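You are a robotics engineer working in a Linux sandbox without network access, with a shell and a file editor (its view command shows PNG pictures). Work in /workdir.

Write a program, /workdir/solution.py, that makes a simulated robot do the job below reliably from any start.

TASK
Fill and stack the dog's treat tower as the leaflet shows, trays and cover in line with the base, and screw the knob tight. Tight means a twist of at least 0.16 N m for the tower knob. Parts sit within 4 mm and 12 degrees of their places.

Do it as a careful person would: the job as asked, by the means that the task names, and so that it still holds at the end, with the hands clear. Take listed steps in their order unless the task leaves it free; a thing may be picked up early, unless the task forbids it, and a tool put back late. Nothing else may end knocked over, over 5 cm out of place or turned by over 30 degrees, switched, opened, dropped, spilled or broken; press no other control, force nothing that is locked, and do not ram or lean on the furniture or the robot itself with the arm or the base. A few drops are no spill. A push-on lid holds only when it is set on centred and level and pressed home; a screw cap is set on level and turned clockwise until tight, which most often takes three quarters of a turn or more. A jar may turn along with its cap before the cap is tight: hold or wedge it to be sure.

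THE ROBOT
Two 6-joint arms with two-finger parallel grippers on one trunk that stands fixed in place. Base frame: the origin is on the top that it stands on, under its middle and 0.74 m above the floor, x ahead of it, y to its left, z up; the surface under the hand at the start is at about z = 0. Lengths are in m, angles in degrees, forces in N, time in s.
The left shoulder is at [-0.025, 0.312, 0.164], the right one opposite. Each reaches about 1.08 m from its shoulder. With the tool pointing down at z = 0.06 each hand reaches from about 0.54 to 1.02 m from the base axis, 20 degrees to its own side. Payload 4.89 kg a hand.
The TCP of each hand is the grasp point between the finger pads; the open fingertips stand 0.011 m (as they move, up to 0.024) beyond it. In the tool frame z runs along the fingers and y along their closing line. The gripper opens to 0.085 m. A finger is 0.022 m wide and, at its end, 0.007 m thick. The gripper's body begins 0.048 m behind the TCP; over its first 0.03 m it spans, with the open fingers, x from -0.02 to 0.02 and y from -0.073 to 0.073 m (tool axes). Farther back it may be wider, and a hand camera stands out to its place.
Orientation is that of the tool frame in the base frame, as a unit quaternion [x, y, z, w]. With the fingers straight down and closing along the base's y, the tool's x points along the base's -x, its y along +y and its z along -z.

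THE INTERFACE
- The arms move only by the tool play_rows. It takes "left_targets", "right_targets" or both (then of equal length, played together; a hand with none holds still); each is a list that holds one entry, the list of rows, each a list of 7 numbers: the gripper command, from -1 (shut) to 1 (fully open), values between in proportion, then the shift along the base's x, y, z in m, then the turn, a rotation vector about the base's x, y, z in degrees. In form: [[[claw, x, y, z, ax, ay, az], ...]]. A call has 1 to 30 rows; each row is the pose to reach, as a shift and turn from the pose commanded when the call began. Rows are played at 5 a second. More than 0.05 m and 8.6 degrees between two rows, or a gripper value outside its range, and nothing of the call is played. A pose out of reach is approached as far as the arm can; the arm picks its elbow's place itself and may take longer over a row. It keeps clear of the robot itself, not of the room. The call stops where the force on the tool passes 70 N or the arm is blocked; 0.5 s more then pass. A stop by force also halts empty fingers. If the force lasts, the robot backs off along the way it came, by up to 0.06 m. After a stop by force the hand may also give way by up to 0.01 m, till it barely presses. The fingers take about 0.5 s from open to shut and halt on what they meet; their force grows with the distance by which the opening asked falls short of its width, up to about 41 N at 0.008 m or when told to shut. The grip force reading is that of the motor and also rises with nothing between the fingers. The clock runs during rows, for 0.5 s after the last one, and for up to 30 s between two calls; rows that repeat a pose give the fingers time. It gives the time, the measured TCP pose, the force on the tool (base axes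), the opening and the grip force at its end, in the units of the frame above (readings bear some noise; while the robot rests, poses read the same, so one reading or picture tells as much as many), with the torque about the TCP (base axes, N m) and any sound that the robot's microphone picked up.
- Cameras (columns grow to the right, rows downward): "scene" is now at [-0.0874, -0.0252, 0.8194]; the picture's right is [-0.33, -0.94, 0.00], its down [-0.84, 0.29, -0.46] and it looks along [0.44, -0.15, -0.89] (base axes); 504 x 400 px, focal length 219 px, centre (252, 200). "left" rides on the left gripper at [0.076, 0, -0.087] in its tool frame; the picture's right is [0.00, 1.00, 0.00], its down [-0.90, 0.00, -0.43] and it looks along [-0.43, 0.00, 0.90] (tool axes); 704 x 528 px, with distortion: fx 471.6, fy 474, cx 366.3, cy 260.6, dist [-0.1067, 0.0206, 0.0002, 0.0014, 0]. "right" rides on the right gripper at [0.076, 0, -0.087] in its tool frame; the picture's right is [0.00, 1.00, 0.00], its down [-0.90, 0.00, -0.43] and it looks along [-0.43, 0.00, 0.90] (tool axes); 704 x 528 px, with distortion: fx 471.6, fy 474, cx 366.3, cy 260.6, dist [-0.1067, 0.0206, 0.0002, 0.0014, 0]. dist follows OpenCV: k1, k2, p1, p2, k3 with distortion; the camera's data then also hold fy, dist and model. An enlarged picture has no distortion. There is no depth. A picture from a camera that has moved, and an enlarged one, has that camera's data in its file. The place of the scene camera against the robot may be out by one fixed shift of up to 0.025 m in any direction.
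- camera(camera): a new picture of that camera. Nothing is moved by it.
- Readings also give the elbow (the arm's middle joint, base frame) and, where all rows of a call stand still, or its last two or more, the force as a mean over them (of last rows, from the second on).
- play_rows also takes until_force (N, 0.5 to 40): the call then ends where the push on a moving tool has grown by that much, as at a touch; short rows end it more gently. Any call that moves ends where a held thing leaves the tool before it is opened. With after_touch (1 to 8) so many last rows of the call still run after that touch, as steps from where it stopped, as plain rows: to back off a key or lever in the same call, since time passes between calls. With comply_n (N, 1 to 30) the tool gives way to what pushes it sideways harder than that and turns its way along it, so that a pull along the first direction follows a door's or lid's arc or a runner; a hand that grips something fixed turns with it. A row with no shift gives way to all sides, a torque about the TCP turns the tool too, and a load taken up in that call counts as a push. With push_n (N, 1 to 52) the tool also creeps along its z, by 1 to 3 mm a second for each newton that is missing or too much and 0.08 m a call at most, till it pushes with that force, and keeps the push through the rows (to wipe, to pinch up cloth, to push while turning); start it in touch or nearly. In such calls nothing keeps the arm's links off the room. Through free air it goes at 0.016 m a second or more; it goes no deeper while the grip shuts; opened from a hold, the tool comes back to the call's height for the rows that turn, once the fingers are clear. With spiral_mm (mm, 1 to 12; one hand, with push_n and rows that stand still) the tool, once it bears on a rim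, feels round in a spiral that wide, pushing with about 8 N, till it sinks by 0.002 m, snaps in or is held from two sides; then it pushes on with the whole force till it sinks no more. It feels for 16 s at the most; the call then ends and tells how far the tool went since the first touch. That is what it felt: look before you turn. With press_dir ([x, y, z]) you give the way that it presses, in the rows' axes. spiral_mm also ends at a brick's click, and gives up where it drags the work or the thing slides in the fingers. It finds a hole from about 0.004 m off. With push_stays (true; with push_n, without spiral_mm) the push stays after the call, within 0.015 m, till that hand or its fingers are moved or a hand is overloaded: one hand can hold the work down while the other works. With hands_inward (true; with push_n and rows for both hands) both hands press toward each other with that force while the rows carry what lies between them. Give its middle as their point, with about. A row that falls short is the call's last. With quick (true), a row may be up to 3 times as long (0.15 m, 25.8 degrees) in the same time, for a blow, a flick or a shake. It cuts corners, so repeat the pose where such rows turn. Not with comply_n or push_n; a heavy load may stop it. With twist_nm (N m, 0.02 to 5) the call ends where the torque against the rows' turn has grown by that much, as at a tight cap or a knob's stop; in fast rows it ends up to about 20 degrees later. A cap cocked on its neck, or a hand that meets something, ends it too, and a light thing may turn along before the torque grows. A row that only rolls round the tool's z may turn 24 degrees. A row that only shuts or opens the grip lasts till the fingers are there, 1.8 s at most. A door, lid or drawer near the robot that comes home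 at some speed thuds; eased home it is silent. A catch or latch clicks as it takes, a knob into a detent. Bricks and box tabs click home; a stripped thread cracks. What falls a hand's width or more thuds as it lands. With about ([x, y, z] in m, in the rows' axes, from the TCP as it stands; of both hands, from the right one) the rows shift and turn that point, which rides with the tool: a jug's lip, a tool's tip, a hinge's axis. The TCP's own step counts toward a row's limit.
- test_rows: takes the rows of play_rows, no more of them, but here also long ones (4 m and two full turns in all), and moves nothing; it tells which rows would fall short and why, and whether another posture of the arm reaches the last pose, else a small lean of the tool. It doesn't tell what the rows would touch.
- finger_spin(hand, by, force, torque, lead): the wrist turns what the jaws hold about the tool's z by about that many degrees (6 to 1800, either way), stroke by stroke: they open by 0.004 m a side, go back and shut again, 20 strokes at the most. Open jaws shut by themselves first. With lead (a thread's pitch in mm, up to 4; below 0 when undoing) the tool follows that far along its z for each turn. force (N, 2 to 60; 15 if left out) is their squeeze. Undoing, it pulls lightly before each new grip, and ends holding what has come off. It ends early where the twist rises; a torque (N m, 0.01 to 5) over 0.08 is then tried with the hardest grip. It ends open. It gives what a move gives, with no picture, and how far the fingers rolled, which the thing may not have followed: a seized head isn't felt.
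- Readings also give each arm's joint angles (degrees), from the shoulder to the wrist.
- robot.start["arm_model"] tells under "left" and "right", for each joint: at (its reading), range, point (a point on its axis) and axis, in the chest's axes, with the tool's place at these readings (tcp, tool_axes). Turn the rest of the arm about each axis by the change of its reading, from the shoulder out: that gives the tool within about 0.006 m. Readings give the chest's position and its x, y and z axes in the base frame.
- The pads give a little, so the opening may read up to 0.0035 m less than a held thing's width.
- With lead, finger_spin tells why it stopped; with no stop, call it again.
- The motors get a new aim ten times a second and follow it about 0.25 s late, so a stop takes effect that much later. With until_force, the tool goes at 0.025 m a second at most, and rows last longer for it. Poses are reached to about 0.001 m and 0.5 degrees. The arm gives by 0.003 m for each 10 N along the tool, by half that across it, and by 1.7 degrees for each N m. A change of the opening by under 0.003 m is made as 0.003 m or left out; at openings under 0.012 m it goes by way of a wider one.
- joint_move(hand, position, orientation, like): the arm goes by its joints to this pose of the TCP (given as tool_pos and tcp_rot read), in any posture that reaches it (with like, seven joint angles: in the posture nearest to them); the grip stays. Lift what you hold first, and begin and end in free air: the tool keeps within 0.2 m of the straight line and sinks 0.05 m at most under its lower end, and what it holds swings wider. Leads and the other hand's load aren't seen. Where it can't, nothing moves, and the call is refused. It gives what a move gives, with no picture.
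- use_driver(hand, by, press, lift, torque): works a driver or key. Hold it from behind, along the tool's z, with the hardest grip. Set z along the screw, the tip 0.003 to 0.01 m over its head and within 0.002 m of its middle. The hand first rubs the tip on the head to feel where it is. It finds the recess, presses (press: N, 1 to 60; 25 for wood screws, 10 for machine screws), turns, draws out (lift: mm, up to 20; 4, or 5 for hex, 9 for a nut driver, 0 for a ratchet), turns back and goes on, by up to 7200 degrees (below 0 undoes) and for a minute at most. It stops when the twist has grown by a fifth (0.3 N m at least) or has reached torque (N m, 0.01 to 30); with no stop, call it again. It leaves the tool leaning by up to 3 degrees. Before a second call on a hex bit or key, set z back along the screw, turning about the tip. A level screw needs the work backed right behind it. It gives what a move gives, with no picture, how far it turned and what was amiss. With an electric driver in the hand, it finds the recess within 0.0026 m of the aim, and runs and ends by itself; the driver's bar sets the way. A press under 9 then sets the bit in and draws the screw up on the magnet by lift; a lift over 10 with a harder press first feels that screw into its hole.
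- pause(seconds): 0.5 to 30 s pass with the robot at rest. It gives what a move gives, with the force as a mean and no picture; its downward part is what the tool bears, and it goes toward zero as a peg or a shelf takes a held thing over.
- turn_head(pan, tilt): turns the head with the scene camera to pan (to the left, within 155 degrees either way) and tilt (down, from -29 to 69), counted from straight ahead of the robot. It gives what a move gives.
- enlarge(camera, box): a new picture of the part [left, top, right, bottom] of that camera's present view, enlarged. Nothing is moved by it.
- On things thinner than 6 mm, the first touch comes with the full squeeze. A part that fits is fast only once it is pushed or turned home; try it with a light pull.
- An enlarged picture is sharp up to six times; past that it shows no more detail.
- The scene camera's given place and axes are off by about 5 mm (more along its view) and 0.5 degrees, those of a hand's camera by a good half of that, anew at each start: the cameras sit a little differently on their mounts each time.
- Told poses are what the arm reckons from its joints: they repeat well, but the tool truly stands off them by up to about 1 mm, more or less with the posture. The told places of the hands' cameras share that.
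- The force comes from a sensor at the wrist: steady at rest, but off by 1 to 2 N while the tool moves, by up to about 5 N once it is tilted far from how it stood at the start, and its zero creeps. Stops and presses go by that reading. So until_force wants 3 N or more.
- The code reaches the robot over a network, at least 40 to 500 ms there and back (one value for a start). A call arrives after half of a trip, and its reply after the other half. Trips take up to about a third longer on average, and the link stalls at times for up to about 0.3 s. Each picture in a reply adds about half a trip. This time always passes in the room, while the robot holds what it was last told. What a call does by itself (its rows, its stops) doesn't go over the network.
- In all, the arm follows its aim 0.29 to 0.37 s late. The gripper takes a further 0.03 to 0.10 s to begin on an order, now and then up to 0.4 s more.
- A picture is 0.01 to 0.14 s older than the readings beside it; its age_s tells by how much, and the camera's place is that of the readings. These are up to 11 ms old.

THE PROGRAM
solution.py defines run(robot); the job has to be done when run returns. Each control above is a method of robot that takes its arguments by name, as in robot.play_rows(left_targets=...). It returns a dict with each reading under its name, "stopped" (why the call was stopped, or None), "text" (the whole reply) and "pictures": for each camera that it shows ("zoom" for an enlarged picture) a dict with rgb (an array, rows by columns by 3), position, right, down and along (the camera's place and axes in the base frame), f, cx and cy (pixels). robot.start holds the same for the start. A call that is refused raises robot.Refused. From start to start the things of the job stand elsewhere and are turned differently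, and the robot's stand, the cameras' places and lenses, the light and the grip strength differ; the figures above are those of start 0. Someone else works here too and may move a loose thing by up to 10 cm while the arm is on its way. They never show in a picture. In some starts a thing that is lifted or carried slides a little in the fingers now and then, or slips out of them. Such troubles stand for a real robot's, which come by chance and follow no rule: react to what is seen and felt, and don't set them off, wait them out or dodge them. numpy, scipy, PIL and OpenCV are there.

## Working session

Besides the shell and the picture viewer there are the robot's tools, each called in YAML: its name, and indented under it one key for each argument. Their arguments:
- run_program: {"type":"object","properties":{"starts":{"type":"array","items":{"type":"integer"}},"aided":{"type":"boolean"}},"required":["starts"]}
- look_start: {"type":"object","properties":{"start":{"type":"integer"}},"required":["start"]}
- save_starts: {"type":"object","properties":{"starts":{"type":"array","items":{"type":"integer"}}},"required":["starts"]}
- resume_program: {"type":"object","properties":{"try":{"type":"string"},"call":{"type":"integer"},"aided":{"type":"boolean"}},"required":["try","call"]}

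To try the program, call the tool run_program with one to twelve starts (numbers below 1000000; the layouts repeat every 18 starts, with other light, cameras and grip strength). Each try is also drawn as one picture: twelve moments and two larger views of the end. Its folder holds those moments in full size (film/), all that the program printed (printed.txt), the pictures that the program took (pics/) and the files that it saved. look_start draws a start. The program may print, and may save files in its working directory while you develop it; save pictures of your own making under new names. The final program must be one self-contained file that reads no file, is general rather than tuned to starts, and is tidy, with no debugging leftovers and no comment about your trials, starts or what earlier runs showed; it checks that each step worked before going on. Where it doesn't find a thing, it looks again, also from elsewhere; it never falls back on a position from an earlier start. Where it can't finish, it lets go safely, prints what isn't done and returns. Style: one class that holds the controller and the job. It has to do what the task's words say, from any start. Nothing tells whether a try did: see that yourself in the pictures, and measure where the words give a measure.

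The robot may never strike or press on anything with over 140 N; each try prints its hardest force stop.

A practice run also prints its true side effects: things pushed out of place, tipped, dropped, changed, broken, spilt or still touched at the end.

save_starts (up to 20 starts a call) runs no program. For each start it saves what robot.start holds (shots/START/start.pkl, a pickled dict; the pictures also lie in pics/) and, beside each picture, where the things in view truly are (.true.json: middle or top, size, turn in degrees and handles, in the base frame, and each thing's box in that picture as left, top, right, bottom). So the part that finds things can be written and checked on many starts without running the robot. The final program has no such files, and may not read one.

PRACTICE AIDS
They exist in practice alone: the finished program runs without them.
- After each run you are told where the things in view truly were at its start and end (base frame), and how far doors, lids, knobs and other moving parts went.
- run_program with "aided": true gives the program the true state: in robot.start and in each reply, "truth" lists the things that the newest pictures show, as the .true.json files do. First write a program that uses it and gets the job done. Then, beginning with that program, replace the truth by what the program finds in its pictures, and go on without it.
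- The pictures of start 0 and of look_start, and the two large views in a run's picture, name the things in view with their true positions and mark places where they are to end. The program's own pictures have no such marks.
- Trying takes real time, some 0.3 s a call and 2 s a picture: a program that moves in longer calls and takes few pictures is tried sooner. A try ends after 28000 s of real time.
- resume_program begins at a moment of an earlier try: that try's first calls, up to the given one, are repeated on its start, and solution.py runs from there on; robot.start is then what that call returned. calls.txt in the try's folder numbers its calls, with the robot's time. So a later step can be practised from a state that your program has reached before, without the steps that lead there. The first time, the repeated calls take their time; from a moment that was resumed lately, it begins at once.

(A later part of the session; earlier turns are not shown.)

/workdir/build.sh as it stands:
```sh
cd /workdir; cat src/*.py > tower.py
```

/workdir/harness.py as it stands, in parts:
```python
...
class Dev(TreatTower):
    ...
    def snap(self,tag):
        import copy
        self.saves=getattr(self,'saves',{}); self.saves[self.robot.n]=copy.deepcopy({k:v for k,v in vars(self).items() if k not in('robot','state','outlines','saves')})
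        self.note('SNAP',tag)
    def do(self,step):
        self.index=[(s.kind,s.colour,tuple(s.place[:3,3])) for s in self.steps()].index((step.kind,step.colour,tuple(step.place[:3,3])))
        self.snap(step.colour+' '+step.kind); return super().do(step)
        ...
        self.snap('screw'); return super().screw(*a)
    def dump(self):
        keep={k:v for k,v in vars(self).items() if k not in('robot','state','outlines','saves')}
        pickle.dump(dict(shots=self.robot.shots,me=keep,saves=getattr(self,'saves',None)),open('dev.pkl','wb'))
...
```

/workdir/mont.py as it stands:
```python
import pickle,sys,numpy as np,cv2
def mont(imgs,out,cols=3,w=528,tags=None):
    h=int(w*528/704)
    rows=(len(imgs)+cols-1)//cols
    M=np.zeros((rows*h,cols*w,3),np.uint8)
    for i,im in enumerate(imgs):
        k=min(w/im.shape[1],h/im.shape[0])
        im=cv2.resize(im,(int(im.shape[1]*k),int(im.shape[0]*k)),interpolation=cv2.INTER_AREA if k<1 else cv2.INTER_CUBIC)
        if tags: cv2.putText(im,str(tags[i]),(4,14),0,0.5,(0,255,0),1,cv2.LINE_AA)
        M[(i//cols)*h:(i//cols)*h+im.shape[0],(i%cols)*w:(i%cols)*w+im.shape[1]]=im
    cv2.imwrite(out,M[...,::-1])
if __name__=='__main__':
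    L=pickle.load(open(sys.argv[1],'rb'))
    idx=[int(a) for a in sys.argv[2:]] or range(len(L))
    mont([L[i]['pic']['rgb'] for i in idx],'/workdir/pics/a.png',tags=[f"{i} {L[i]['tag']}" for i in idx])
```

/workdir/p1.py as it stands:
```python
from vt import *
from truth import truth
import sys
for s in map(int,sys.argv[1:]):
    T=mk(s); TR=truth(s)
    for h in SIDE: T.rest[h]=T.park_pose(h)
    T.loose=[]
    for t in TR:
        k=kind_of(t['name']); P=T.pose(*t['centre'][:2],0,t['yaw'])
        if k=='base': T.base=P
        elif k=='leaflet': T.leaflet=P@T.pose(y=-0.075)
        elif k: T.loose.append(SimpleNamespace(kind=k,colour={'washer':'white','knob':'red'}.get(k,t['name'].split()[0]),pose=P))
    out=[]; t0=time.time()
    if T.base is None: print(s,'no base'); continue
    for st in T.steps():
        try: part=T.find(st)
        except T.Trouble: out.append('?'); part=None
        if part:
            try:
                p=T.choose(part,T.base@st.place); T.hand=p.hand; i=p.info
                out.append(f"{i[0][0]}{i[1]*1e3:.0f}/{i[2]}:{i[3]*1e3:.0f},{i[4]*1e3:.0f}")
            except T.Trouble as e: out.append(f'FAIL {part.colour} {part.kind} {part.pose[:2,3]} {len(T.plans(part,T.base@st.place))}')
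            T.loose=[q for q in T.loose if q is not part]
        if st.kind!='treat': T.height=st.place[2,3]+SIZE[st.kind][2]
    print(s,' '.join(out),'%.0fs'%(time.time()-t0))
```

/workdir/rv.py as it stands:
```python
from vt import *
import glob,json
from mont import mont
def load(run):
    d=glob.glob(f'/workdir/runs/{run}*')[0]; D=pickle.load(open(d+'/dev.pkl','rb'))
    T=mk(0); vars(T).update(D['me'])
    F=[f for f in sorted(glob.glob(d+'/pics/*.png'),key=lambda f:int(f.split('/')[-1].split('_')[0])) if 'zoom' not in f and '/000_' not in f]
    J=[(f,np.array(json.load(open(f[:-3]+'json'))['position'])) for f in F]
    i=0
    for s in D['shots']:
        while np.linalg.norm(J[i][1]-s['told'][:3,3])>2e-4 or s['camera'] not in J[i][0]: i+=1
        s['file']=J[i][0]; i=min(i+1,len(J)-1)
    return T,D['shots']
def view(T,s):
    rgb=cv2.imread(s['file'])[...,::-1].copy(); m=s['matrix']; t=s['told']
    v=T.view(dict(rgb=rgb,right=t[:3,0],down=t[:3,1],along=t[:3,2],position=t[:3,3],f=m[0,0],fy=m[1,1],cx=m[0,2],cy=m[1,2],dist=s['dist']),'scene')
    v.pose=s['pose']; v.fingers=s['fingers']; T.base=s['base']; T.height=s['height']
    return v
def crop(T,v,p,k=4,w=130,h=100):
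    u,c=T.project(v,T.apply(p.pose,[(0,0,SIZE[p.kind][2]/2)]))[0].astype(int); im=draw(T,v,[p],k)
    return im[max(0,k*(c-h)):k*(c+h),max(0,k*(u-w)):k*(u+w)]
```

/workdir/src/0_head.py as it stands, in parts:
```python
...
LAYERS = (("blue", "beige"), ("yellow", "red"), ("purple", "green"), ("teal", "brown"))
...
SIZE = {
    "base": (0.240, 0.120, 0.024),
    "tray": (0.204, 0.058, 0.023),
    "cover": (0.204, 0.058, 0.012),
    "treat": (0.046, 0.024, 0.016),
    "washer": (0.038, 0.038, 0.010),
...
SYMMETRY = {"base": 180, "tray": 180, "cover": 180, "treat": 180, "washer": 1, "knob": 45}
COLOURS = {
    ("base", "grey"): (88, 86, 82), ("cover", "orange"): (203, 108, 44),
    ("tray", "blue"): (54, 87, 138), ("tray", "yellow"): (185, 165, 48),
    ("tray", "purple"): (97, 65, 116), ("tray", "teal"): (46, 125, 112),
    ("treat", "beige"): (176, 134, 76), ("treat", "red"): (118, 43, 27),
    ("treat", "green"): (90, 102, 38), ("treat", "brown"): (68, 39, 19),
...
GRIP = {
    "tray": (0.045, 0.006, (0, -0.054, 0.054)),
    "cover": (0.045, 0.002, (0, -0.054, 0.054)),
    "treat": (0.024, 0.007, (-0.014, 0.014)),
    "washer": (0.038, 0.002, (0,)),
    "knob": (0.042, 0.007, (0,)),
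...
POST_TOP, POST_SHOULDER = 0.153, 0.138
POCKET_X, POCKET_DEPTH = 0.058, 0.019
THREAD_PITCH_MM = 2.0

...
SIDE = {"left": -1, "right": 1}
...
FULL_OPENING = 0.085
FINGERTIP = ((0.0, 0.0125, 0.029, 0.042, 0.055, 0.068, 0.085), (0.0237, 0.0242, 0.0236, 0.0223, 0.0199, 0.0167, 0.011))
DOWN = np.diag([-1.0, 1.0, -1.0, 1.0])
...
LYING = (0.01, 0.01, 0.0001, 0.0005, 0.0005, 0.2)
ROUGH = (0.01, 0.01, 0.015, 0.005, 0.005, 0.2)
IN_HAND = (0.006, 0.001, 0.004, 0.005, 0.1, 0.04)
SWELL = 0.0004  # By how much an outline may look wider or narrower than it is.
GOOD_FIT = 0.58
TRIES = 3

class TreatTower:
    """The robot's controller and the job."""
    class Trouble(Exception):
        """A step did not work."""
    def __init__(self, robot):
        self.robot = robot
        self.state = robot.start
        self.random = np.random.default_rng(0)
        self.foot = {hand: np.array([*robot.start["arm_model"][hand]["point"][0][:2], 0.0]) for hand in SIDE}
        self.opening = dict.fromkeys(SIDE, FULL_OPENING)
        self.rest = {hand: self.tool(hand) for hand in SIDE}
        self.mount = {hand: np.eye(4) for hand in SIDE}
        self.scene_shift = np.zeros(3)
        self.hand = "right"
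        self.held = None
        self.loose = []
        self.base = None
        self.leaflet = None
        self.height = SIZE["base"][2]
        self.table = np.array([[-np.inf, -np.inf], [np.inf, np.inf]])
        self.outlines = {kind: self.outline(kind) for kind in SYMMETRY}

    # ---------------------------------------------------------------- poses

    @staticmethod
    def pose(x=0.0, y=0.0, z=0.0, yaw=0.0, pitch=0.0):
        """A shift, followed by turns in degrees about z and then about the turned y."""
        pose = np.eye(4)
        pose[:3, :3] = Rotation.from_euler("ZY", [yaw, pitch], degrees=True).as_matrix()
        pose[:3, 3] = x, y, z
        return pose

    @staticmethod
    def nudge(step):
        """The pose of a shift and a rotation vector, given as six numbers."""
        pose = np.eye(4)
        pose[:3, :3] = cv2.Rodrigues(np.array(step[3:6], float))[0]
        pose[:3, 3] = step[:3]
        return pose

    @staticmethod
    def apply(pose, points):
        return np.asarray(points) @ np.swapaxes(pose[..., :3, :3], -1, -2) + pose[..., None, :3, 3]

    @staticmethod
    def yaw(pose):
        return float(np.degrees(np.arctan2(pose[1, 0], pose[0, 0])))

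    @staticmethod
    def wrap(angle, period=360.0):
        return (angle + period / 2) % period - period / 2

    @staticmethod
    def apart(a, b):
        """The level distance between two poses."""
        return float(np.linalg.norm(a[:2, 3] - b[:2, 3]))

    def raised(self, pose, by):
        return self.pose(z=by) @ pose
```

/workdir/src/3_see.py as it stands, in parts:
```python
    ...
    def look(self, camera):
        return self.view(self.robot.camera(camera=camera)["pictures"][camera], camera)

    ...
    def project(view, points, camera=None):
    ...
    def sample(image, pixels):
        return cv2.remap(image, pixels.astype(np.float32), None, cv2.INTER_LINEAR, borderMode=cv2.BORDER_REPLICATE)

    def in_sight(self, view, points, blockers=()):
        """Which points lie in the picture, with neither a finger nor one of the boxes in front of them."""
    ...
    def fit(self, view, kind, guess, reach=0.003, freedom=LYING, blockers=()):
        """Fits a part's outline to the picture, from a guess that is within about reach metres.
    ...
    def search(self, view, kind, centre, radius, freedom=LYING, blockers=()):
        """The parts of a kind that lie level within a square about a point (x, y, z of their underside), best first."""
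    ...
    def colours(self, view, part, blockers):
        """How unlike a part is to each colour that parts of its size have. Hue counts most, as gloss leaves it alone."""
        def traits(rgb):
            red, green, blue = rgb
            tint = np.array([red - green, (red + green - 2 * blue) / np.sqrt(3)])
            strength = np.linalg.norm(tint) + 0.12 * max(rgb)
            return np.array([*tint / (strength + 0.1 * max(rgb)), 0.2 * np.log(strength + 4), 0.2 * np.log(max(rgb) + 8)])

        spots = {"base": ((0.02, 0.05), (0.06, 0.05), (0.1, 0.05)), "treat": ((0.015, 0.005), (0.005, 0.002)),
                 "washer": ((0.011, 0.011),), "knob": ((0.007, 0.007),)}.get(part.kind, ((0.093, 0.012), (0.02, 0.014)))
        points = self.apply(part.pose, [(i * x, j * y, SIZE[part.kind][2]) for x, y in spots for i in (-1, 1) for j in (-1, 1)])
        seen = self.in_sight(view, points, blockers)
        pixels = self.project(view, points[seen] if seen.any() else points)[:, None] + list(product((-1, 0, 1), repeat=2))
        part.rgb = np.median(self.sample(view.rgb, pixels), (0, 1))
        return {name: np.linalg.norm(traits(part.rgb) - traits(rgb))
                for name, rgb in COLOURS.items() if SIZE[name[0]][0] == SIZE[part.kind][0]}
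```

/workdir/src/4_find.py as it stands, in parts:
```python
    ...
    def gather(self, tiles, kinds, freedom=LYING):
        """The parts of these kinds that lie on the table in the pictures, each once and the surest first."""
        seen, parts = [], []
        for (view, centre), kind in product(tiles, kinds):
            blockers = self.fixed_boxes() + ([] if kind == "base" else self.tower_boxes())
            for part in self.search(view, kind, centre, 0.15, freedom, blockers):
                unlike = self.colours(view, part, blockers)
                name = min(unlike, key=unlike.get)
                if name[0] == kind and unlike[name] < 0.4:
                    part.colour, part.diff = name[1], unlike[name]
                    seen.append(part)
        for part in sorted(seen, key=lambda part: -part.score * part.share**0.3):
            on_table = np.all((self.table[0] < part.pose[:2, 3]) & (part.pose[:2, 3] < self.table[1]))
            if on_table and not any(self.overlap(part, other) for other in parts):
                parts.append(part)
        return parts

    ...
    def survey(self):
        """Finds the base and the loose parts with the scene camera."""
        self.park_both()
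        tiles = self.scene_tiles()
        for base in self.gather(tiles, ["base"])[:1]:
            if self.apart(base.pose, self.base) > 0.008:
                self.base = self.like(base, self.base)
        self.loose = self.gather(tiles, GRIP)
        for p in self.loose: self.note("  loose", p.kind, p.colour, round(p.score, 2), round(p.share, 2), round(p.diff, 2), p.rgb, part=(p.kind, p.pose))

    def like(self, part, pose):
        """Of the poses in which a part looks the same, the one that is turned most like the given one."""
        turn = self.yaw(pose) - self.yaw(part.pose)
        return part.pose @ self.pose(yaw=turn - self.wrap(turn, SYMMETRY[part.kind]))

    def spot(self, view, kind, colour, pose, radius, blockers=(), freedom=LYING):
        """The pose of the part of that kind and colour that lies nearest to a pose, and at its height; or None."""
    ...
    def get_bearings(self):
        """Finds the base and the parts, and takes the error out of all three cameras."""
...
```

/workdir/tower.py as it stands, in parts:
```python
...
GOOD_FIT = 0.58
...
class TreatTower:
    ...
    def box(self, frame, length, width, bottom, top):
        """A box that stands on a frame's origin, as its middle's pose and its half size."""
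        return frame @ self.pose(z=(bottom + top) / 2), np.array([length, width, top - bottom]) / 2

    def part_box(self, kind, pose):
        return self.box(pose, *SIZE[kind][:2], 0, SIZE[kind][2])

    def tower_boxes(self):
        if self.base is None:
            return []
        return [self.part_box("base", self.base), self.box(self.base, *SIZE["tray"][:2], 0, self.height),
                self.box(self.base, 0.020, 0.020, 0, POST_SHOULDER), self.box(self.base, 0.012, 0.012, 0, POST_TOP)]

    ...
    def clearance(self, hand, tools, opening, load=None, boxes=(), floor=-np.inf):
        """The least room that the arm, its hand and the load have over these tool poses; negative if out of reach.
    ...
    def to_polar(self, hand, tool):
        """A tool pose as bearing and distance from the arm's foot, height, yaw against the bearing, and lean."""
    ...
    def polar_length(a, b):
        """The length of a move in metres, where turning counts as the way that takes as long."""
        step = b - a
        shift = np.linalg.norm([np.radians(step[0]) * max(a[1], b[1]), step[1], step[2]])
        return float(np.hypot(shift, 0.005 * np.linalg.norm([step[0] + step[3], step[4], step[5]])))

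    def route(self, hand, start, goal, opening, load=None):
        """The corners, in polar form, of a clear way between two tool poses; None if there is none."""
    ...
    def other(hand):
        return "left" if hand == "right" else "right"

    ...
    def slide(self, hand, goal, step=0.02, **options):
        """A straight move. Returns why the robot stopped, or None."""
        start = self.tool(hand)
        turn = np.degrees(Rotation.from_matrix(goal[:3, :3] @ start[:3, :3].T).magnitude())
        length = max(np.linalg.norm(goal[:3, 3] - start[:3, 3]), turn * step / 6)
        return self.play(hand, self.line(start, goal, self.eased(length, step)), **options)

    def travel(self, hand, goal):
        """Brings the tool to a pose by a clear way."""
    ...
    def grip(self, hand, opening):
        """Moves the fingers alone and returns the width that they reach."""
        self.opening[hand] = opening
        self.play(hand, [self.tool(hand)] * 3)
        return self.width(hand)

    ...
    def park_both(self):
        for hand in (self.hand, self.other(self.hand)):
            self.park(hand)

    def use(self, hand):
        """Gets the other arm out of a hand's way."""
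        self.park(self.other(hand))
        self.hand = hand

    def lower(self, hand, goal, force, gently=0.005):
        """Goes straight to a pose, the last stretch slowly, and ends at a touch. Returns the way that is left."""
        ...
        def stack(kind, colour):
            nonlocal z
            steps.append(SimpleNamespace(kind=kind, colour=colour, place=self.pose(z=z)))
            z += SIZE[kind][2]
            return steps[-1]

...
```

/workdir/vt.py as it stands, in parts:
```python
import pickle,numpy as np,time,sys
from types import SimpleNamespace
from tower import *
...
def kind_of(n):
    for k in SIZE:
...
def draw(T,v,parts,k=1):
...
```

```bash
cd /workdir && python - <<'E'
p='src/0_head.py'; s=open(p).read()
s=s.replace("IN_HAND = (0.006, 0.001, 0.004, 0.005, 0.1, 0.04)","IN_HAND = (0.0018, 0.001, 0.004, 0.005, 0.1, 0.04)\nON_POST = (0.0002, 0.0002, 0.01, 0.005, 0.005, 0.2)")
s=s.replace("TRIES = 3","TRIES = 6")
s=s.replace("THREAD_PITCH_MM = 2.0","THREAD_PITCH_MM, THREAD_LENGTH, TIGHT = 2.0, 0.012, 0.33")
s=s.replace('''        self.loose = []
''','''        self.loose = []
        self.todo = self.steps()
''')
open(p,'w').write(s)

p='src/3_see.py'; s=open(p).read()
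s=s.replace('''        pixels = self.project(view, points[seen] if seen.any() else points)[:, None] + list(product((-1, 0, 1), repeat=2))
        part.rgb = np.median(self.sample(view.rgb, pixels), (0, 1))
        return {name: np.linalg.norm(traits(part.rgb) - traits(rgb))
                for name, rgb in COLOURS.items() if SIZE[name[0]][0] == SIZE[part.kind][0]}
''','''        names = [name for name in COLOURS if SIZE[name[0]][0] == SIZE[part.kind][0]]
        if not seen.any():
            return dict.fromkeys(names, 0.45)
        pixels = self.project(view, points[seen])[:, None] + list(product((-1, 0, 1), repeat=2))
        shown = traits(np.median(self.sample(view.rgb, pixels), (0, 1)))
        return {name: np.linalg.norm(shown - traits(COLOURS[name])) for name in names}
''')
open(p,'w').write(s)

p='src/4_find.py'; s=open(p).read()
s=s.replace("part.colour, part.diff = name[1], unlike[name]","part.colour = name[1]")
old=s[s.index("        self.loose = self.gather(tiles, GRIP)"):s.index("    def like(self")]
s=s.replace(old,'''        self.loose = []
        for part in self.gather(tiles, GRIP):
            if len(self.among(self.loose, part)) < len(self.among(self.todo, part)):
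                self.loose.append(part)
            self.note("  loose", part.kind, part.colour, round(part.score, 2), round(part.share, 2), part is self.loose[-1], part=(part.kind, part.pose))

    @staticmethod
    def among(things, like):
        """Those of the things that have the same kind and colour."""
        return [thing for thing in things if (thing.kind, thing.colour) == (like.kind, like.colour)]

    def hover(self, hand, point):
        """The handiest pose from which a hand looks down on a point from over the post's height; or None."""
        now = self.to_polar(hand, self.tool(hand))
        tools = [self.pose(*point[:2], max(point[2] + 0.12, POST_TOP + 0.06), yaw) @ DOWN for yaw in range(0, 360, 30)]
        tools = [tool for tool in tools if self.clearance(hand, tool[None], FULL_OPENING, boxes=self.tower_boxes()) > 0.014]
        return min(tools, key=lambda tool: self.polar_length(now, self.to_polar(hand, tool)), default=None)

    def look_down(self, point):
        """A hand camera's picture of a point; or None if no hand gets over it."""
        for hand in (self.hand, self.other(self.hand)):
            tool = self.hover(hand, point)
            if tool is not None:
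                self.use(hand)
                self.opening[hand] = FULL_OPENING
                self.travel(hand, tool)
                return self.look(hand)
        return None

    def sweep(self, kind, colour, near, freedom=LYING):
        """Searches the table with the hand cameras, outward from a pose. Returns the part's pose."""
        xs, ys = (np.linspace(low + 0.1, high - 0.1, int((high - low) / 0.2) + 1) for low, high in self.table.T)
        for place in sorted([near] + [self.pose(x, y) for x, y in product(xs, ys)], key=lambda place: self.apart(place, near)):
            view = self.look_down([*place[:2, 3], 0.15])
            pose = view and self.spot(view, kind, colour, self.pose(*place[:2, 3]), 0.15, self.tower_boxes(), freedom)
            if pose is not None:
                return pose
        raise self.Trouble(f"the {colour} {kind} is nowhere in sight")

''')
open(p,'w').write(s)
E
cat > src/5_handle.py <<'E'
    # ---------------------------------------------------------------- handling parts

    def grasp(self, kind, offset, lean):
        """The tool's pose in a part's frame, when it grips that far along the part and leans along it."""
        width, height, _ = GRIP[kind]
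        height = max(height, 0.002 + 0.011 * abs(np.sin(np.radians(lean))))
        return self.pose(x=offset, z=height, pitch=lean) @ self.pose(z=np.interp(width, *FINGERTIP)) @ DOWN

    def rises(self, tool, heights):
        return np.array([self.raised(tool, height) for height in heights])

    def descent(self, place, load):
        """Tool poses on a load's way down to its place, from over the post."""
        drop = POCKET_DEPTH - GRIP["treat"][1] if load.kind == "treat" else 0
        return self.rises(place @ np.linalg.inv(load.pose), np.linspace(POST_TOP + 0.015 - place[2, 3], drop, 5))

    def room_at_post(self, hand, place, load):
        return self.clearance(hand, self.descent(place, load), GRIP[load.kind][0] + 0.01, boxes=self.tower_boxes()[2:])

    def plans(self, part, target, failed):
        """The ways to take a part to its place, best first: by which hand, how gripped, and which way round."""
        kind = part.kind
        width, _, offsets = GRIP[kind]
        turns = [self.pose(yaw=yaw) for yaw in range(0, 360, max(SYMMETRY[kind], 30))]
        leans = (0,) if kind == "knob" else (0, -8, -16, -24, -32, 8, 16, 24, 32)
        around = [self.part_box(other.kind, other.pose) for other in self.loose
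                  if other is not part and self.apart(other.pose, part.pose) < 0.3]
        around += [box for box in self.tower_boxes() if box[0][2, 3] + box[1][2] > part.pose[2, 3] + 0.002]
        plans = []
        for hand, offset, lean in product(SIDE, offsets, leans):
            grasp = self.grasp(kind, offset, lean)
            load = SimpleNamespace(kind=kind, pose=np.linalg.inv(grasp))
            takes, puts = [], []
            for place in (target @ turn for turn in turns):
                room = self.room_at_post(hand, place, load)
                if room > 0.004:
                    puts.append((100 * min(room, 0.016), place, self.to_polar(hand, self.descent(place, load)[0])))
            for turn, gap in product(turns if puts else (), (0.024, 0.014)):
                tools = self.rises(part.pose @ turn @ grasp, (0, 0.025, 0.05))
                room = min(self.clearance(hand, tools, width + gap, boxes=around), self.clearance(hand, tools, width, load) + 0.01)
                repeats = sum(plan.hand == hand and np.allclose(plan.source @ plan.grasp, tools[0], atol=0.3) for plan in failed)
                if room > 0:
                    takes.append((100 * min(room, 0.02) + 50 * gap - 0.5 * repeats, part.pose @ turn, self.to_polar(hand, tools[-1]), gap))
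            for (ease, source, here, gap), (room, place, there) in product(takes, puts):
                merit = (ease + room - 0.02 * abs(lean) - 4 * abs(offset) - 2 * offset
                         - 0.3 * self.polar_length(here, there) - 0.2 * (hand != self.hand) - 0.5 * here[1])
                plans.append(SimpleNamespace(merit=merit, hand=hand, grasp=grasp, load=load, opening=width + gap,
                                             source=source, target=place, info=(hand, offset, lean, ease / 100 - gap / 2, room / 100)))
        return sorted(plans, key=lambda plan: -plan.merit)

    def choose(self, part, target, failed):
        """The best plan for which there is a clear way from the part to the tower."""
        for plan in self.plans(part, target, failed)[:12]:
            lifted = self.raised(plan.source, 0.045) @ plan.grasp
            if self.route(plan.hand, lifted, self.descent(plan.target, plan.load)[0], plan.opening, plan.load):
                self.note("plan", part.colour, part.kind, plan.info)
                return plan
        raise self.Trouble(f"no hand can take the {part.colour} {part.kind} to its place")

    def approach(self, tool, heights):
        """Goes to the first of these heights over a tool pose at which there is room, or else to the last."""
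        for goal in self.rises(tool, heights):
            if self.clearance(self.hand, goal[None], self.opening[self.hand], self.held, self.tower_boxes()) > 0.012:
                break
        self.travel(self.hand, goal)

    def take(self, part, plan):
        """Looks at a part from ever nearer, and grips it."""
        hand, kind = plan.hand, part.kind
        width, tips, _ = GRIP[kind]
        self.use(hand)
        self.opening[hand] = plan.opening
        self.approach(plan.source @ plan.grasp, (0.11, 0.08, 0.05))
        pose = plan.source
        for height in (SIZE[kind][2] - tips + 0.012, 0, None):
            seen = self.spot(self.look(hand), kind, part.colour, pose, 0.03, self.tower_boxes()[2:])
            leeway = 0.02 if height else 0.003
            if seen is None or self.apart(seen, pose) > leeway or abs(self.wrap(self.yaw(seen) - self.yaw(pose))) > 15:
                raise self.Trouble(f"the {part.colour} {kind} is not where it was seen")
            self.note("seen", (np.linalg.inv(pose) @ seen)[:3, 3] * 1e3, self.yaw(np.linalg.inv(pose) @ seen), part=(kind, seen))
            pose = seen
            if height:
                self.slide(hand, self.raised(pose @ plan.grasp, height))
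            elif height == 0 and self.lower(hand, pose @ plan.grasp, 6, 0.002) > 0.002:
                raise self.Trouble(f"the fingers met something at the {part.colour} {kind}")
        closed = self.grip(hand, width - 0.008)
        self.note("grip", closed * 1e3, self.state[f"{hand}_gripper_force"])
        if not -0.005 < closed - width < 0.004:
            raise self.Trouble(f"the fingers missed the {part.colour} {kind}")
        self.held = SimpleNamespace(kind=kind, colour=part.colour, pose=plan.load.pose, source=pose, width=closed)
        self.loose = [other for other in self.loose if other is not part]

    def holding(self):
        return self.held is not None and self.width(self.hand) > self.held.width - 0.004

    def check_hold(self, view):
        """Measures how the held part sits in the fingers."""
        held, tool = self.held, self.tool(self.hand)
        fits = [self.fit(view, held.kind, tool @ held.pose, 0.003, IN_HAND)]
        if fits[0] is None or fits[0].score < 0.65:
            pads = tool @ self.pose(z=0.015)
            for pitch, sunk in product((0, -5, 5, -10, 10, -16, 16, -24, 24), (0, 0.004, 0.008)):
                guess = self.raised(pads @ self.pose(pitch=pitch) @ np.linalg.inv(pads) @ tool @ held.pose, -sunk)
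                fits.append(self.fit(view, held.kind, guess, 0.003, IN_HAND))
        best = max((fit for fit in fits if fit is not None), key=lambda fit: fit.score, default=None)
        if not self.holding() or best is None or best.score < 0.4:
            raise self.Trouble(f"the {held.colour} {held.kind} has slipped")
        change = np.linalg.inv(tool @ held.pose) @ best.pose
        self.note("hold", round(best.score, 2), len(fits), change[:3, 3] * 1e3, Rotation.from_matrix(change[:3, :3]).as_rotvec(degrees=True), part=(held.kind, best.pose))
        if np.linalg.norm(change[:3, 3]) > 0.002 or Rotation.from_matrix(change[:3, :3]).magnitude() > 0.045 - 0.03 * (SIZE[held.kind][0] > 0.1):
            held.pose = held.pose @ change
        return np.linalg.inv(tool) @ best.pose

    def load_boxes(self):
        return [self.part_box(self.held.kind, self.tool(self.hand) @ self.held.pose)] if self.held else []

    def sight_base(self, view, over):
        """Goes to where, near a pose over the tower, the camera sees most of the base, and measures the base."""
        hand, outline = self.hand, self.outlines["base"]

        def merit(tool):
            if self.clearance(hand, tool[None], self.width(hand), self.held, self.tower_boxes()) < 0.012:
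                return -1
            relative = self.tool(hand) @ np.linalg.inv(tool)
            blockers = [(relative @ middle, half) for middle, half in self.tower_boxes()[1:]] + self.load_boxes()
            seen = self.in_sight(view, self.apply(relative @ self.base, outline.points), blockers)
            return seen[outline.facing < 0].mean() + seen[outline.facing == 0].mean() - self.apart(tool, over)

        shifts = product(np.arange(-0.15, 0.16, 0.05), repeat=2)
        self.travel(hand, max((self.pose(x, y, 0.01) @ over for x, y in shifts), key=merit))
        view = self.look(hand)
        base = self.spot(view, "base", "grey", self.base, 0.03, self.tower_boxes()[1:] + self.load_boxes())
        if base is None or self.apart(base, self.base) > 0.02:
            raise self.Trouble("the tower is not where it was seen")
        self.note("base", (np.linalg.inv(self.base) @ base)[:3, 3] * 1e3, self.yaw(np.linalg.inv(self.base) @ base), part=("base", base))
        self.base = self.pose(*base[:2, 3], 0, self.yaw(base))

    def carry(self, plan):
        """Lifts the held part and brings it over its place. Returns the place, as newly measured."""
        hand, held, place = self.hand, self.held, np.linalg.inv(self.base) @ plan.target
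        if self.slide(hand, self.raised(self.tool(hand), 0.045), 0.012):
            raise self.Trouble(f"the {held.colour} {held.kind} didn't come up")
        view = self.look(hand)
        self.check_hold(view)
        self.sight_base(view, self.descent(self.base @ place, held)[0])
        place = self.base @ place
        self.travel(hand, self.descent(place, held)[0])
        self.check_hold(self.look(hand))
        if self.room_at_post(hand, place, held) < 0.002:
            raise self.Trouble(f"the {held.colour} {held.kind} has turned in the fingers")
        self.slide(hand, self.descent(place, held)[0])
        return place

    def let_go(self):
        """Opens the fingers and lifts them straight up, over the post's height."""
        hand = self.hand
        self.grip(hand, min(self.width(hand) + 0.014, FULL_OPENING))
        self.held = None
        self.slide(hand, self.raised(self.tool(hand), max(POST_TOP + 0.055 - self.tool(hand)[2, 3], 0.03)))

    def put_back(self):
        """Sets the held part down where it was taken."""
        hand, held = self.hand, self.held
        tool = held.source @ np.linalg.inv(held.pose)
        if self.apart(self.tool(hand), tool) > 0.03:
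            self.slide(hand, self.raised(self.tool(hand), max(POST_TOP + 0.02 - (self.tool(hand) @ held.pose)[2, 3], 0)), 0.01)
            self.approach(tool, (POST_TOP + 0.02, 0.11, 0.05))
        self.lower(hand, self.raised(tool, -0.002), 5)

    def thread(self, place):
        """Lowers the held part over the post and on to the stack."""
        held = self.held
        if not 0.0008 < self.lower(self.hand, self.raised(place, -0.002) @ np.linalg.inv(held.pose), 8, 0.006) < 0.0045:
            raise self.Trouble(f"the {held.colour} {held.kind} didn't seat on the stack")

    def drop_in(self, place, tray):
        """Lowers the held treat into its pocket, as far as the fingers go."""
        hand, held = self.hand, self.held
        pocket = np.linalg.inv(self.base @ tray.place) @ place
        self.slide(hand, self.raised(place, POCKET_DEPTH + 0.012) @ np.linalg.inv(held.pose))
        view = self.look(hand)
        self.check_hold(view)
        seen = self.fit(view, "tray", self.base @ tray.place, 0.003, LYING, self.tower_boxes()[2:] + self.load_boxes())
        if seen is None or seen.score < 0.5:
            raise self.Trouble("the tray is not where it was put")
        self.note("tray", round(seen.score, 2), (np.linalg.inv(self.base @ tray.place) @ seen.pose)[:3, 3] * 1e3, part=("tray", seen.pose))
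        tool = seen.pose @ pocket @ np.linalg.inv(held.pose)
        tips = self.apply(tool, [(x, 0, np.interp(held.width, *FINGERTIP)) for x in (-0.011, 0.011)])
        tool = self.raised(tool, max(self.height + 0.001 - tips[:, 2].min(), 0))
        self.slide(hand, self.raised(tool, self.tool(hand)[2, 3] - tool[2, 3]))
        if self.lower(hand, tool, 4, 0.003) > 0.003:
            raise self.Trouble(f"the {held.colour} treat didn't go into its pocket")

    def start_thread(self, place):
        """Sets the held knob on the post's tip and gives it its first turns."""
        if self.lower(self.hand, self.raised(place, 0.007) @ np.linalg.inv(self.held.pose), 4, 0.012) > 0.007:
            raise self.Trouble("the knob didn't take the thread")
        self.held = None

    def spin(self):
        """Screws the knob between the fingers down until it is tight, and makes sure with a second twist."""
        stops = 0
        for _ in range(7):
            self.state = self.robot.finger_spin(hand=self.hand, by=1800, force=20, torque=TIGHT, lead=THREAD_PITCH_MM)
            self.note("spin", self.state["stopped"], self.state["fingers rolled"], self.tool(self.hand)[:3, 3] * 1e3)
            if self.state["stopped"] and "torque" not in self.state["stopped"]:
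                break
            stops = stops + 1 if self.state["stopped"] else 0
            if stops == 2:
                return
        raise self.Trouble("the knob didn't get tight")

E
cat > src/6_job.py <<'E'
    # ---------------------------------------------------------------- the job

    def steps(self):
        """The leaflet's steps, each with the part's place in the base's frame."""
        steps, z = [], SIZE["base"][2]

        def add(kind, colour, place, tray=None):
            steps.append(SimpleNamespace(kind=kind, colour=colour, place=place, tray=tray, failed=[]))
            return steps[-1]

        for tray_colour, treat_colour in LAYERS:
            tray = add("tray", tray_colour, self.pose(z=z))
            z += SIZE["tray"][2]
            for x in (-POCKET_X, POCKET_X):
                add("treat", treat_colour, self.pose(x, 0, z - POCKET_DEPTH), tray)
        for kind, colour in (("cover", "orange"), ("washer", "white"), ("knob", "red")):
            add(kind, colour, self.pose(z=z))
            z += SIZE[kind][2]
        return steps

    def find(self, step):
        """The loose part for a step. If the scene camera doesn't show it, the hand cameras search."""
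        parts = self.among(self.loose, step)
        if parts:
            return parts[len(step.failed) // 2 % len(parts)]
        near = step.failed[-1].source if step.failed else self.base
        return SimpleNamespace(kind=step.kind, colour=step.colour, pose=self.sweep(step.kind, step.colour, near))

    def placed(self, view, step):
        """The pose of a step's part, if the picture shows it on the post or in its pocket; else None."""
        place = self.base @ step.place
        seen = self.spot(view, step.kind, step.colour, place, 0.01, self.tower_boxes()[2:])
        if seen is None or self.apart(seen, place) > 0.008:
            return None
        error = np.linalg.inv(place) @ seen
        self.note("placed", error[:3, 3] * 1e3, self.yaw(error), part=(step.kind, seen))
        return seen

    def do(self, step, again):
        """Does one of the leaflet's steps."""
        if again:
            self.survey()
            view = self.look_down((self.base @ step.place)[:3, 3])
            if self.placed(view, step) is not None:
                return
        part = self.find(step)
        plan = self.choose(part, self.base @ step.place, step.failed)
        step.failed.append(plan)
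        self.take(part, plan)
        place = self.carry(plan)
        if step.kind == "knob":
            self.start_thread(place)
            self.spin()
        elif step.kind == "treat":
            self.drop_in(place, step.tray)
        else:
            self.thread(place)
        self.let_go()
        if self.placed(self.look(self.hand), step) is None:
            raise self.Trouble(f"the {step.colour} {step.kind} is not in its place")

    def withdraw(self):
        """Sets down what the working hand holds, and lifts the hand away."""
        if self.holding():
            self.put_back()
        self.let_go()

    def persist(self, action):
        """Does an action, and tries it anew after a trouble."""
        for attempt in range(TRIES):
            try:
                return action(attempt > 0)
            except (self.Trouble, self.robot.Refused) as trouble:
                self.note("TROUBLE", trouble, self.width(self.hand) * 1e3, self.tool(self.hand)[:3, 3] * 1e3)
                self.look(self.hand)
                self.withdraw()
                if attempt == TRIES - 1:
                    raise

    def note(self, *words, part=None):
        pass

    def build(self):
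        while self.todo:
            step = self.todo[0]
            self.persist(lambda again: self.do(step, again))
            if step.kind != "treat":
                self.height = step.place[2, 3] + SIZE[step.kind][2]
            self.todo.pop(0)
        self.park_both()

    def run(self):
        self.state = self.robot.turn_head(pan=0, tilt=62)
        for hand in SIDE:
            self.slide(hand, self.raised(self.tool(hand), max(0.45 - self.tool(hand)[2, 3], 0)), 0.04)
            self.rest[hand] = self.tool(hand)
        self.persist(lambda again: self.get_bearings())
        self.build()


def run(robot):
    TreatTower(robot).run()
E
python - <<'E'
p='harness.py'; s=open(p).read()
a=s.index("    def do(self,step):"); b=s.index("    def dump(self):")
s=s[:a]+'''    def do(self,step,again):
        if not again: self.snap(step.colour+' '+step.kind)
        return super().do(step,again)
    def resumed(self): self.build()
'''+s[b:]
open(p,'w').write(s)
p='p1.py'; s=open(p).read()
s=s.replace("T.choose(part,T.base@st.place)","T.choose(part,T.base@st.place,[])").replace("T.plans(part,T.base@st.place)","T.plans(part,T.base@st.place,[])").replace("try: part=T.find(st)\n        except T.Trouble:","try: part=T.among(T.loose,st)[0]\n        except IndexError:")
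open(p,'w').write(s)
E
sh build.sh; python p1.py 7 5; cat s1.py | head -30
```

```text
7 r-54/-16:20,15 r-14/-8:12,16 r14/16:20,16 r-54/-16:20,16 r-14/0:20,16 r-14/0:20,16 r-54/-8:20,16 r-14/0:8,16 r-14/0:20,16 l-54/0:20,16 l-14/0:20,16 l14/0:20,16 l-54/0:20,16 l0/0:20,11 l0/0:20,16 7s
5 r-54/-16:20,15 r-14/-8:20,16 r-14/-8:18,16 r-54/-16:20,16 r-14/0:20,16 r14/8:13,16 r-54/-8:20,16 r-14/-32:14,16 r-14/0:20,16 r-54/0:20,16 r-14/0:20,16 r-14/0:20,16 l-54/0:20,16 l0/0:20,11 l0/0:20,16 7s
from vt import *
from truth import truth
np.set_printoptions(precision=3,suppress=True,linewidth=160)
for s in (0,5,9):
    L=pickle.load(open(f'runs/008_start{s}/log.pkl','rb')); T=mk(s)
    v=T.view(L[0]['pic'],'scene'); t0=time.time(); T.map_room(v)
    lf=[t for t in L[0]['truth'] if kind_of(t['name'])=='leaflet']
    print(s,T.table.ravel(),T.leaflet[:2,3],T.yaw(T.leaflet),[(t['centre'],t['yaw']) for t in lf],time.time()-t0)
    v=T.view(L[1]['pic'],'scene'); T.map_room(v)
    print(s,T.table.ravel(),T.leaflet[:2,3],T.yaw(T.leaflet))
    cs=[np.array([x,y,0]) for x in (.12,.36,.6) for y in (-.54,-.18,.18,.5)]
    tiles=[(T.view(L[2+i]['pic'],'scene'),c) for i,c in enumerate(cs)]
    t0=time.time(); b=T.gather(tiles,['base'],ROUGH); print([(p.pose[:3,3],round(p.score,2),round(p.diff,2)) for p in b]); T.base=b[0].pose
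    for p in T.gather(tiles,['tray','cover','treat','washer','knob'],ROUGH):
        t=min(truth(s),key=lambda t:np.linalg.norm(np.array(t['centre'][:2])-p.pose[:2,3]))
        print('  ',p.kind,p.colour,'%.2f %.2f d%.2f'%(p.score,p.share,p.diff),'|',t['name'],p.pose[:3,3]-[*t['centre'][:2],0])
    print(time.time()-t0)
```

```bash
cd /workdir && python - <<'E'
p='src/5_handle.py'; s=open(p).read()
old=s[s.index("        if np.linalg.norm(change[:3, 3]) > 0.002 or"):s.index("    def load_boxes")]
s=s.replace(old,'''        points = self.outlines[held.kind].points
        if np.linalg.norm(self.apply(change, points) - points, axis=1).max() > 0.0018:
            held.pose = held.pose @ change

''')
s=s.replace('''        around += [box for box in self.tower_boxes() if box[0][2, 3] + box[1][2] > part.pose[2, 3] + 0.002]
''','''        around += self.tower_boxes()[2 * (self.apart(part.pose, self.base) < 0.01):]
''')
s=s.replace('''            lifted = self.raised(plan.source, 0.045) @ plan.grasp
''','''            lifted = self.raised(plan.source, self.lift(plan.source)) @ plan.grasp
''')
s=s.replace('''    def choose(self''','''    @staticmethod
    def lift(source):
        """How far a part goes straight up: a little from the table, and over the post from the tower."""
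        return 0.045 if source[2, 3] < 0.01 else POST_TOP + 0.015 - source[2, 3]

    def choose(self''')
s=s.replace("if self.slide(hand, self.raised(self.tool(hand), 0.045), 0.012):","if self.slide(hand, self.raised(self.tool(hand), self.lift(held.source)), 0.012):")
s=s.replace('''        self.travel(hand, self.descent(place, held)[0])
        self.check_hold(self.look(hand))
        if self.room_at_post(hand, place, held) < 0.002:
            raise self.Trouble(f"the {held.colour} {held.kind} has turned in the fingers")
        self.slide(hand, self.descent(place, held)[0])
        return place
''','''        self.travel(hand, self.descent(place, held)[0])
        return place

    def line_up(self, place, height):
        """Holds the part at a height over its place, however it sits in the fingers by now. Returns the picture."""
        hand, held = self.hand, self.held
        for _ in range(4):
            before = held.pose
            if self.room_at_post(hand, place, held) < 0.002 or self.slide(hand, self.raised(place, height) @ np.linalg.inv(held.pose)):
                break
            view = self.look(hand)
            self.check_hold(view)
            if held.pose is before:
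                return view
        raise self.Trouble(f"the {held.colour} {held.kind} is not steady in the fingers")
''')
s=s.replace('''        held = self.held
        if not 0.0008 <''','''        held = self.held
        self.line_up(place, POST_TOP + 0.008 - place[2, 3])
        if not 0.0008 <''')
old=s[s.index("        self.slide(hand, self.raised(place, POCKET_DEPTH + 0.012)"):s.index("        tips = self.apply(tool, [(x, 0")]
s=s.replace(old,'''        seen = self.placed(self.line_up(place, POCKET_DEPTH + 0.012), tray)
        if seen is None or not self.in_line(tray, seen):
            raise self.Trouble(f"the {tray.colour} tray is not as it was put")
        tool = seen @ pocket @ np.linalg.inv(held.pose)
''')
s=s[:s.index("    def start_thread")]+'''    def spin(self, by):
        """Turns the knob down its thread. Returns whether it got tight."""
        self.state = self.robot.finger_spin(hand=self.hand, by=by, force=20, torque=TIGHT, lead=THREAD_PITCH_MM)
        self.note("spin", self.state["stopped"], self.state["fingers rolled"], self.tool(self.hand)[:3, 3] * 1e3)
        return "torque" in (self.state["stopped"] or "")

    def start_thread(self, place):
        """Sets the held knob on the post's tip and gives it its first turn."""
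        self.line_up(place, POST_TOP + 0.008 - place[2, 3])
        if self.lower(self.hand, self.raised(place, 0.007) @ np.linalg.inv(self.held.pose), 4, 0.012) > 0.007:
            raise self.Trouble("the knob didn't take the thread")
        self.held = None
        self.spin(540)

    def tighten(self, step, seen):
        """Screws the knob down until two twists in a row find it tight, and checks that it sits on the washer."""
        hand, grasp = self.hand, self.grasp("knob", 0, 0)
        tool = self.like(SimpleNamespace(kind="knob", pose=seen), self.tool(hand) @ np.linalg.inv(grasp)) @ grasp
        self.opening[hand] = GRIP["knob"][0] + 0.02
        self.slide(hand, self.raised(tool, 0.03))
        if self.lower(hand, tool, 6, 0.002) > 0.002:
            raise self.Trouble("the fingers met something at the knob")
        tight = any(self.spin(1800) and self.spin(360) for _ in range(5))
        self.let_go()
        seen = self.placed(self.look(hand), step)
        if not tight or seen is None or seen[2, 3] > step.place[2, 3] + 0.004:
            raise self.Trouble("the knob is not screwed down tight")

'''
open(p,'w').write(s)

p='src/6_job.py'; s=open(p).read()
old=s[s.index("    def placed(self"):s.index("    def withdraw(self")]
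s=s.replace(old,'''    def placed(self, view, step):
        """The pose of a step's part, if the picture shows it on the post or in its pocket; else None."""
        place, blockers = self.base @ step.place, self.tower_boxes()[2:] + self.load_boxes()
        if step.kind == "knob":
            cover = self.spot(view, "cover", "orange", self.raised(self.base, self.height - SIZE["cover"][2]), 0.01, blockers)
            if cover is None:
                return None
            fits = [self.fit(view, "knob", self.pose(*cover[:2, 3], place[2, 3] + z, yaw), 0.002, ON_POST)
                    for z, yaw in product((0, 0.004, 0.008, 0.012), (0, 15, 30))]
            best = max((fit for fit in fits if fit is not None), key=lambda fit: fit.score, default=None)
            seen = best.pose if best is not None and best.score > GOOD_FIT else None
        else:
            seen = self.spot(view, step.kind, step.colour, place, 0.01, blockers)
        if seen is None or self.apart(seen, place) > 0.008:
            return None
        error = np.linalg.inv(place) @ seen
        self.note("placed", step.kind, error[:3, 3] * 1e3, self.yaw(error), part=(step.kind, seen))
        return seen

    def in_line(self, step, seen):
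        return step.kind == "treat" or abs(self.wrap(self.yaw(seen) - self.yaw(self.base), SYMMETRY[step.kind])) < 6

    def bring(self, step, part):
        """Takes a part to a step's place, and returns where it is seen then."""
        plan = self.choose(part, self.base @ step.place, step.failed)
        step.failed.append(plan)
        self.take(part, plan)
        place = self.carry(plan)
        if step.kind == "knob":
            self.start_thread(place)
        elif step.kind == "treat":
            self.drop_in(place, step.tray)
        else:
            self.thread(place)
        self.let_go()
        seen = self.placed(self.look(self.hand), step)
        if seen is None or not (step.kind == "knob" or self.in_line(step, seen)):
            raise self.Trouble(f"the {step.colour} {step.kind} is not in its place")
        return seen

    def do(self, step, again):
        """Does one of the leaflet's steps. After a trouble, it first looks how things stand."""
        seen = None
        if again:
            if step.tray is None:
                self.survey()
            else:
                self.do(step.tray, again)
            seen = self.placed(self.look_down((self.base @ step.place)[:3, 3]), step)
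        if seen is None:
            seen = self.bring(step, self.find(step))
        elif step.kind != "knob" and not self.in_line(step, seen):
            seen = self.bring(step, SimpleNamespace(kind=step.kind, colour=step.colour, pose=seen))
        if step.kind == "knob":
            self.tighten(step, seen)

''')
s=s.replace('''            self.persist(lambda again: self.do(step, again))
            if step.kind != "treat":
                self.height = step.place[2, 3] + SIZE[step.kind][2]
''','''            if step.kind in ("tray", "cover"):
                self.height = step.place[2, 3] + SIZE[step.kind][2]
            self.persist(lambda again: self.do(step, again))
''')
open(p,'w').write(s)
E
sh build.sh; cp harness.py solution.py
cat > k1.py <<'E'
from rv import *
T,S=load('017')
T.note=lambda *w,part=None: print(*w)
T.todo=T.steps(); T.held=None
np.set_printoptions(precision=1,suppress=True)
s=S[-1]; v=view(T,s); t0=time.time()
T.placed(v,T.todo[-1]); print(time.time()-t0)
for s in S:
    if s['held'] and s['held']['kind']=='treat':
        v=view(T,s); T.held=SimpleNamespace(**s['held']); T.tool=lambda h:s['tool']
        if s['tool'][2,3]<s['height']+0.06 and T.apart(s['tool'],T.base)<0.09:
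            st=[x for x in T.todo if x.kind=='tray' and abs(x.place[2,3]+0.023-s['height'])<1e-3][0]
            print(s['n'],T.placed(v,st) is not None)
E
python k1.py
```

```text
0.15841460227966309
placed tray [-0.4 -0.6  0. ] -0.16508657424898618
112 True
placed tray [-0.2  0.5  0. ] -0.7605496178349782
133 True
placed tray [ 0.5 -0.1  0. ] -0.3240344392912031
173 True
placed tray [-0.  -0.6  0. ] -0.3314712854950634
194 True
placed tray [0.2 0.6 0. ] 0.006202508357005406
235 True
placed tray [-0.1  0.5  0. ] 0.09347944633785105
256 True
placed tray [ 0.  -0.6  0. ] -0.5723192867482751
297 True
placed tray [-1.1 -0.2  0. ] 0.47157717894674395
318 True
```

```bash
cd /workdir && cat > k1.py <<'E'
from rv import *
T,S=load('017')
T.note=lambda *w,part=None: print(*w)
T.todo=T.steps(); T.held=None
np.set_printoptions(precision=1,suppress=True)
s=S[-1]; v=view(T,s); T.height=.128; t0=time.time()
p=T.placed(v,T.todo[-1]); print(time.time()-t0)
c=T.spot(v,'cover','orange',T.raised(T.base,.116),0.01,T.tower_boxes()[2:]); print(c[:3,3]*1e3)
for z in (0,.004,.008,.012):
    f=[T.fit(v,'knob',T.pose(*c[:2,3],.138+z,y),0.002,ON_POST) for y in (0,15,30)]
    print([(round(x.score,2),round(x.pose[2,3]*1e3,1)) for x in f])
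E
python k1.py
```

```text
placed knob [0.8 0.6 0.7] -90.58717733533197
0.25551295280456543
[331.9 123.6 116. ]
[(np.float64(0.79), np.float64(138.7)), (np.float64(0.3), np.float64(134.7)), (np.float64(0.78), np.float64(138.7))]
[(np.float64(0.79), np.float64(138.7)), (np.float64(0.79), np.float64(138.9)), (np.float64(0.79), np.float64(138.7))]
[(np.float64(0.18), np.float64(145.5)), (np.float64(0.15), np.float64(142.9)), (np.float64(0.16), np.float64(145.0))]
[(np.float64(0.21), np.float64(145.7)), (np.float64(0.14), np.float64(150.5)), (np.float64(0.09), np.float64(148.4))]
```

```bash
cd /workdir
cat > lg.sh <<'E'
for d in /workdir/runs/$1*; do echo "== $d"; grep -E "${2:-TROUBLE|calib|scene|Error|Trouble}" $d/log.txt | cut -c1-${3:-170}; tail -1 $d/log.txt | cut -c1-120; done
E
```

```text
(no output)
```

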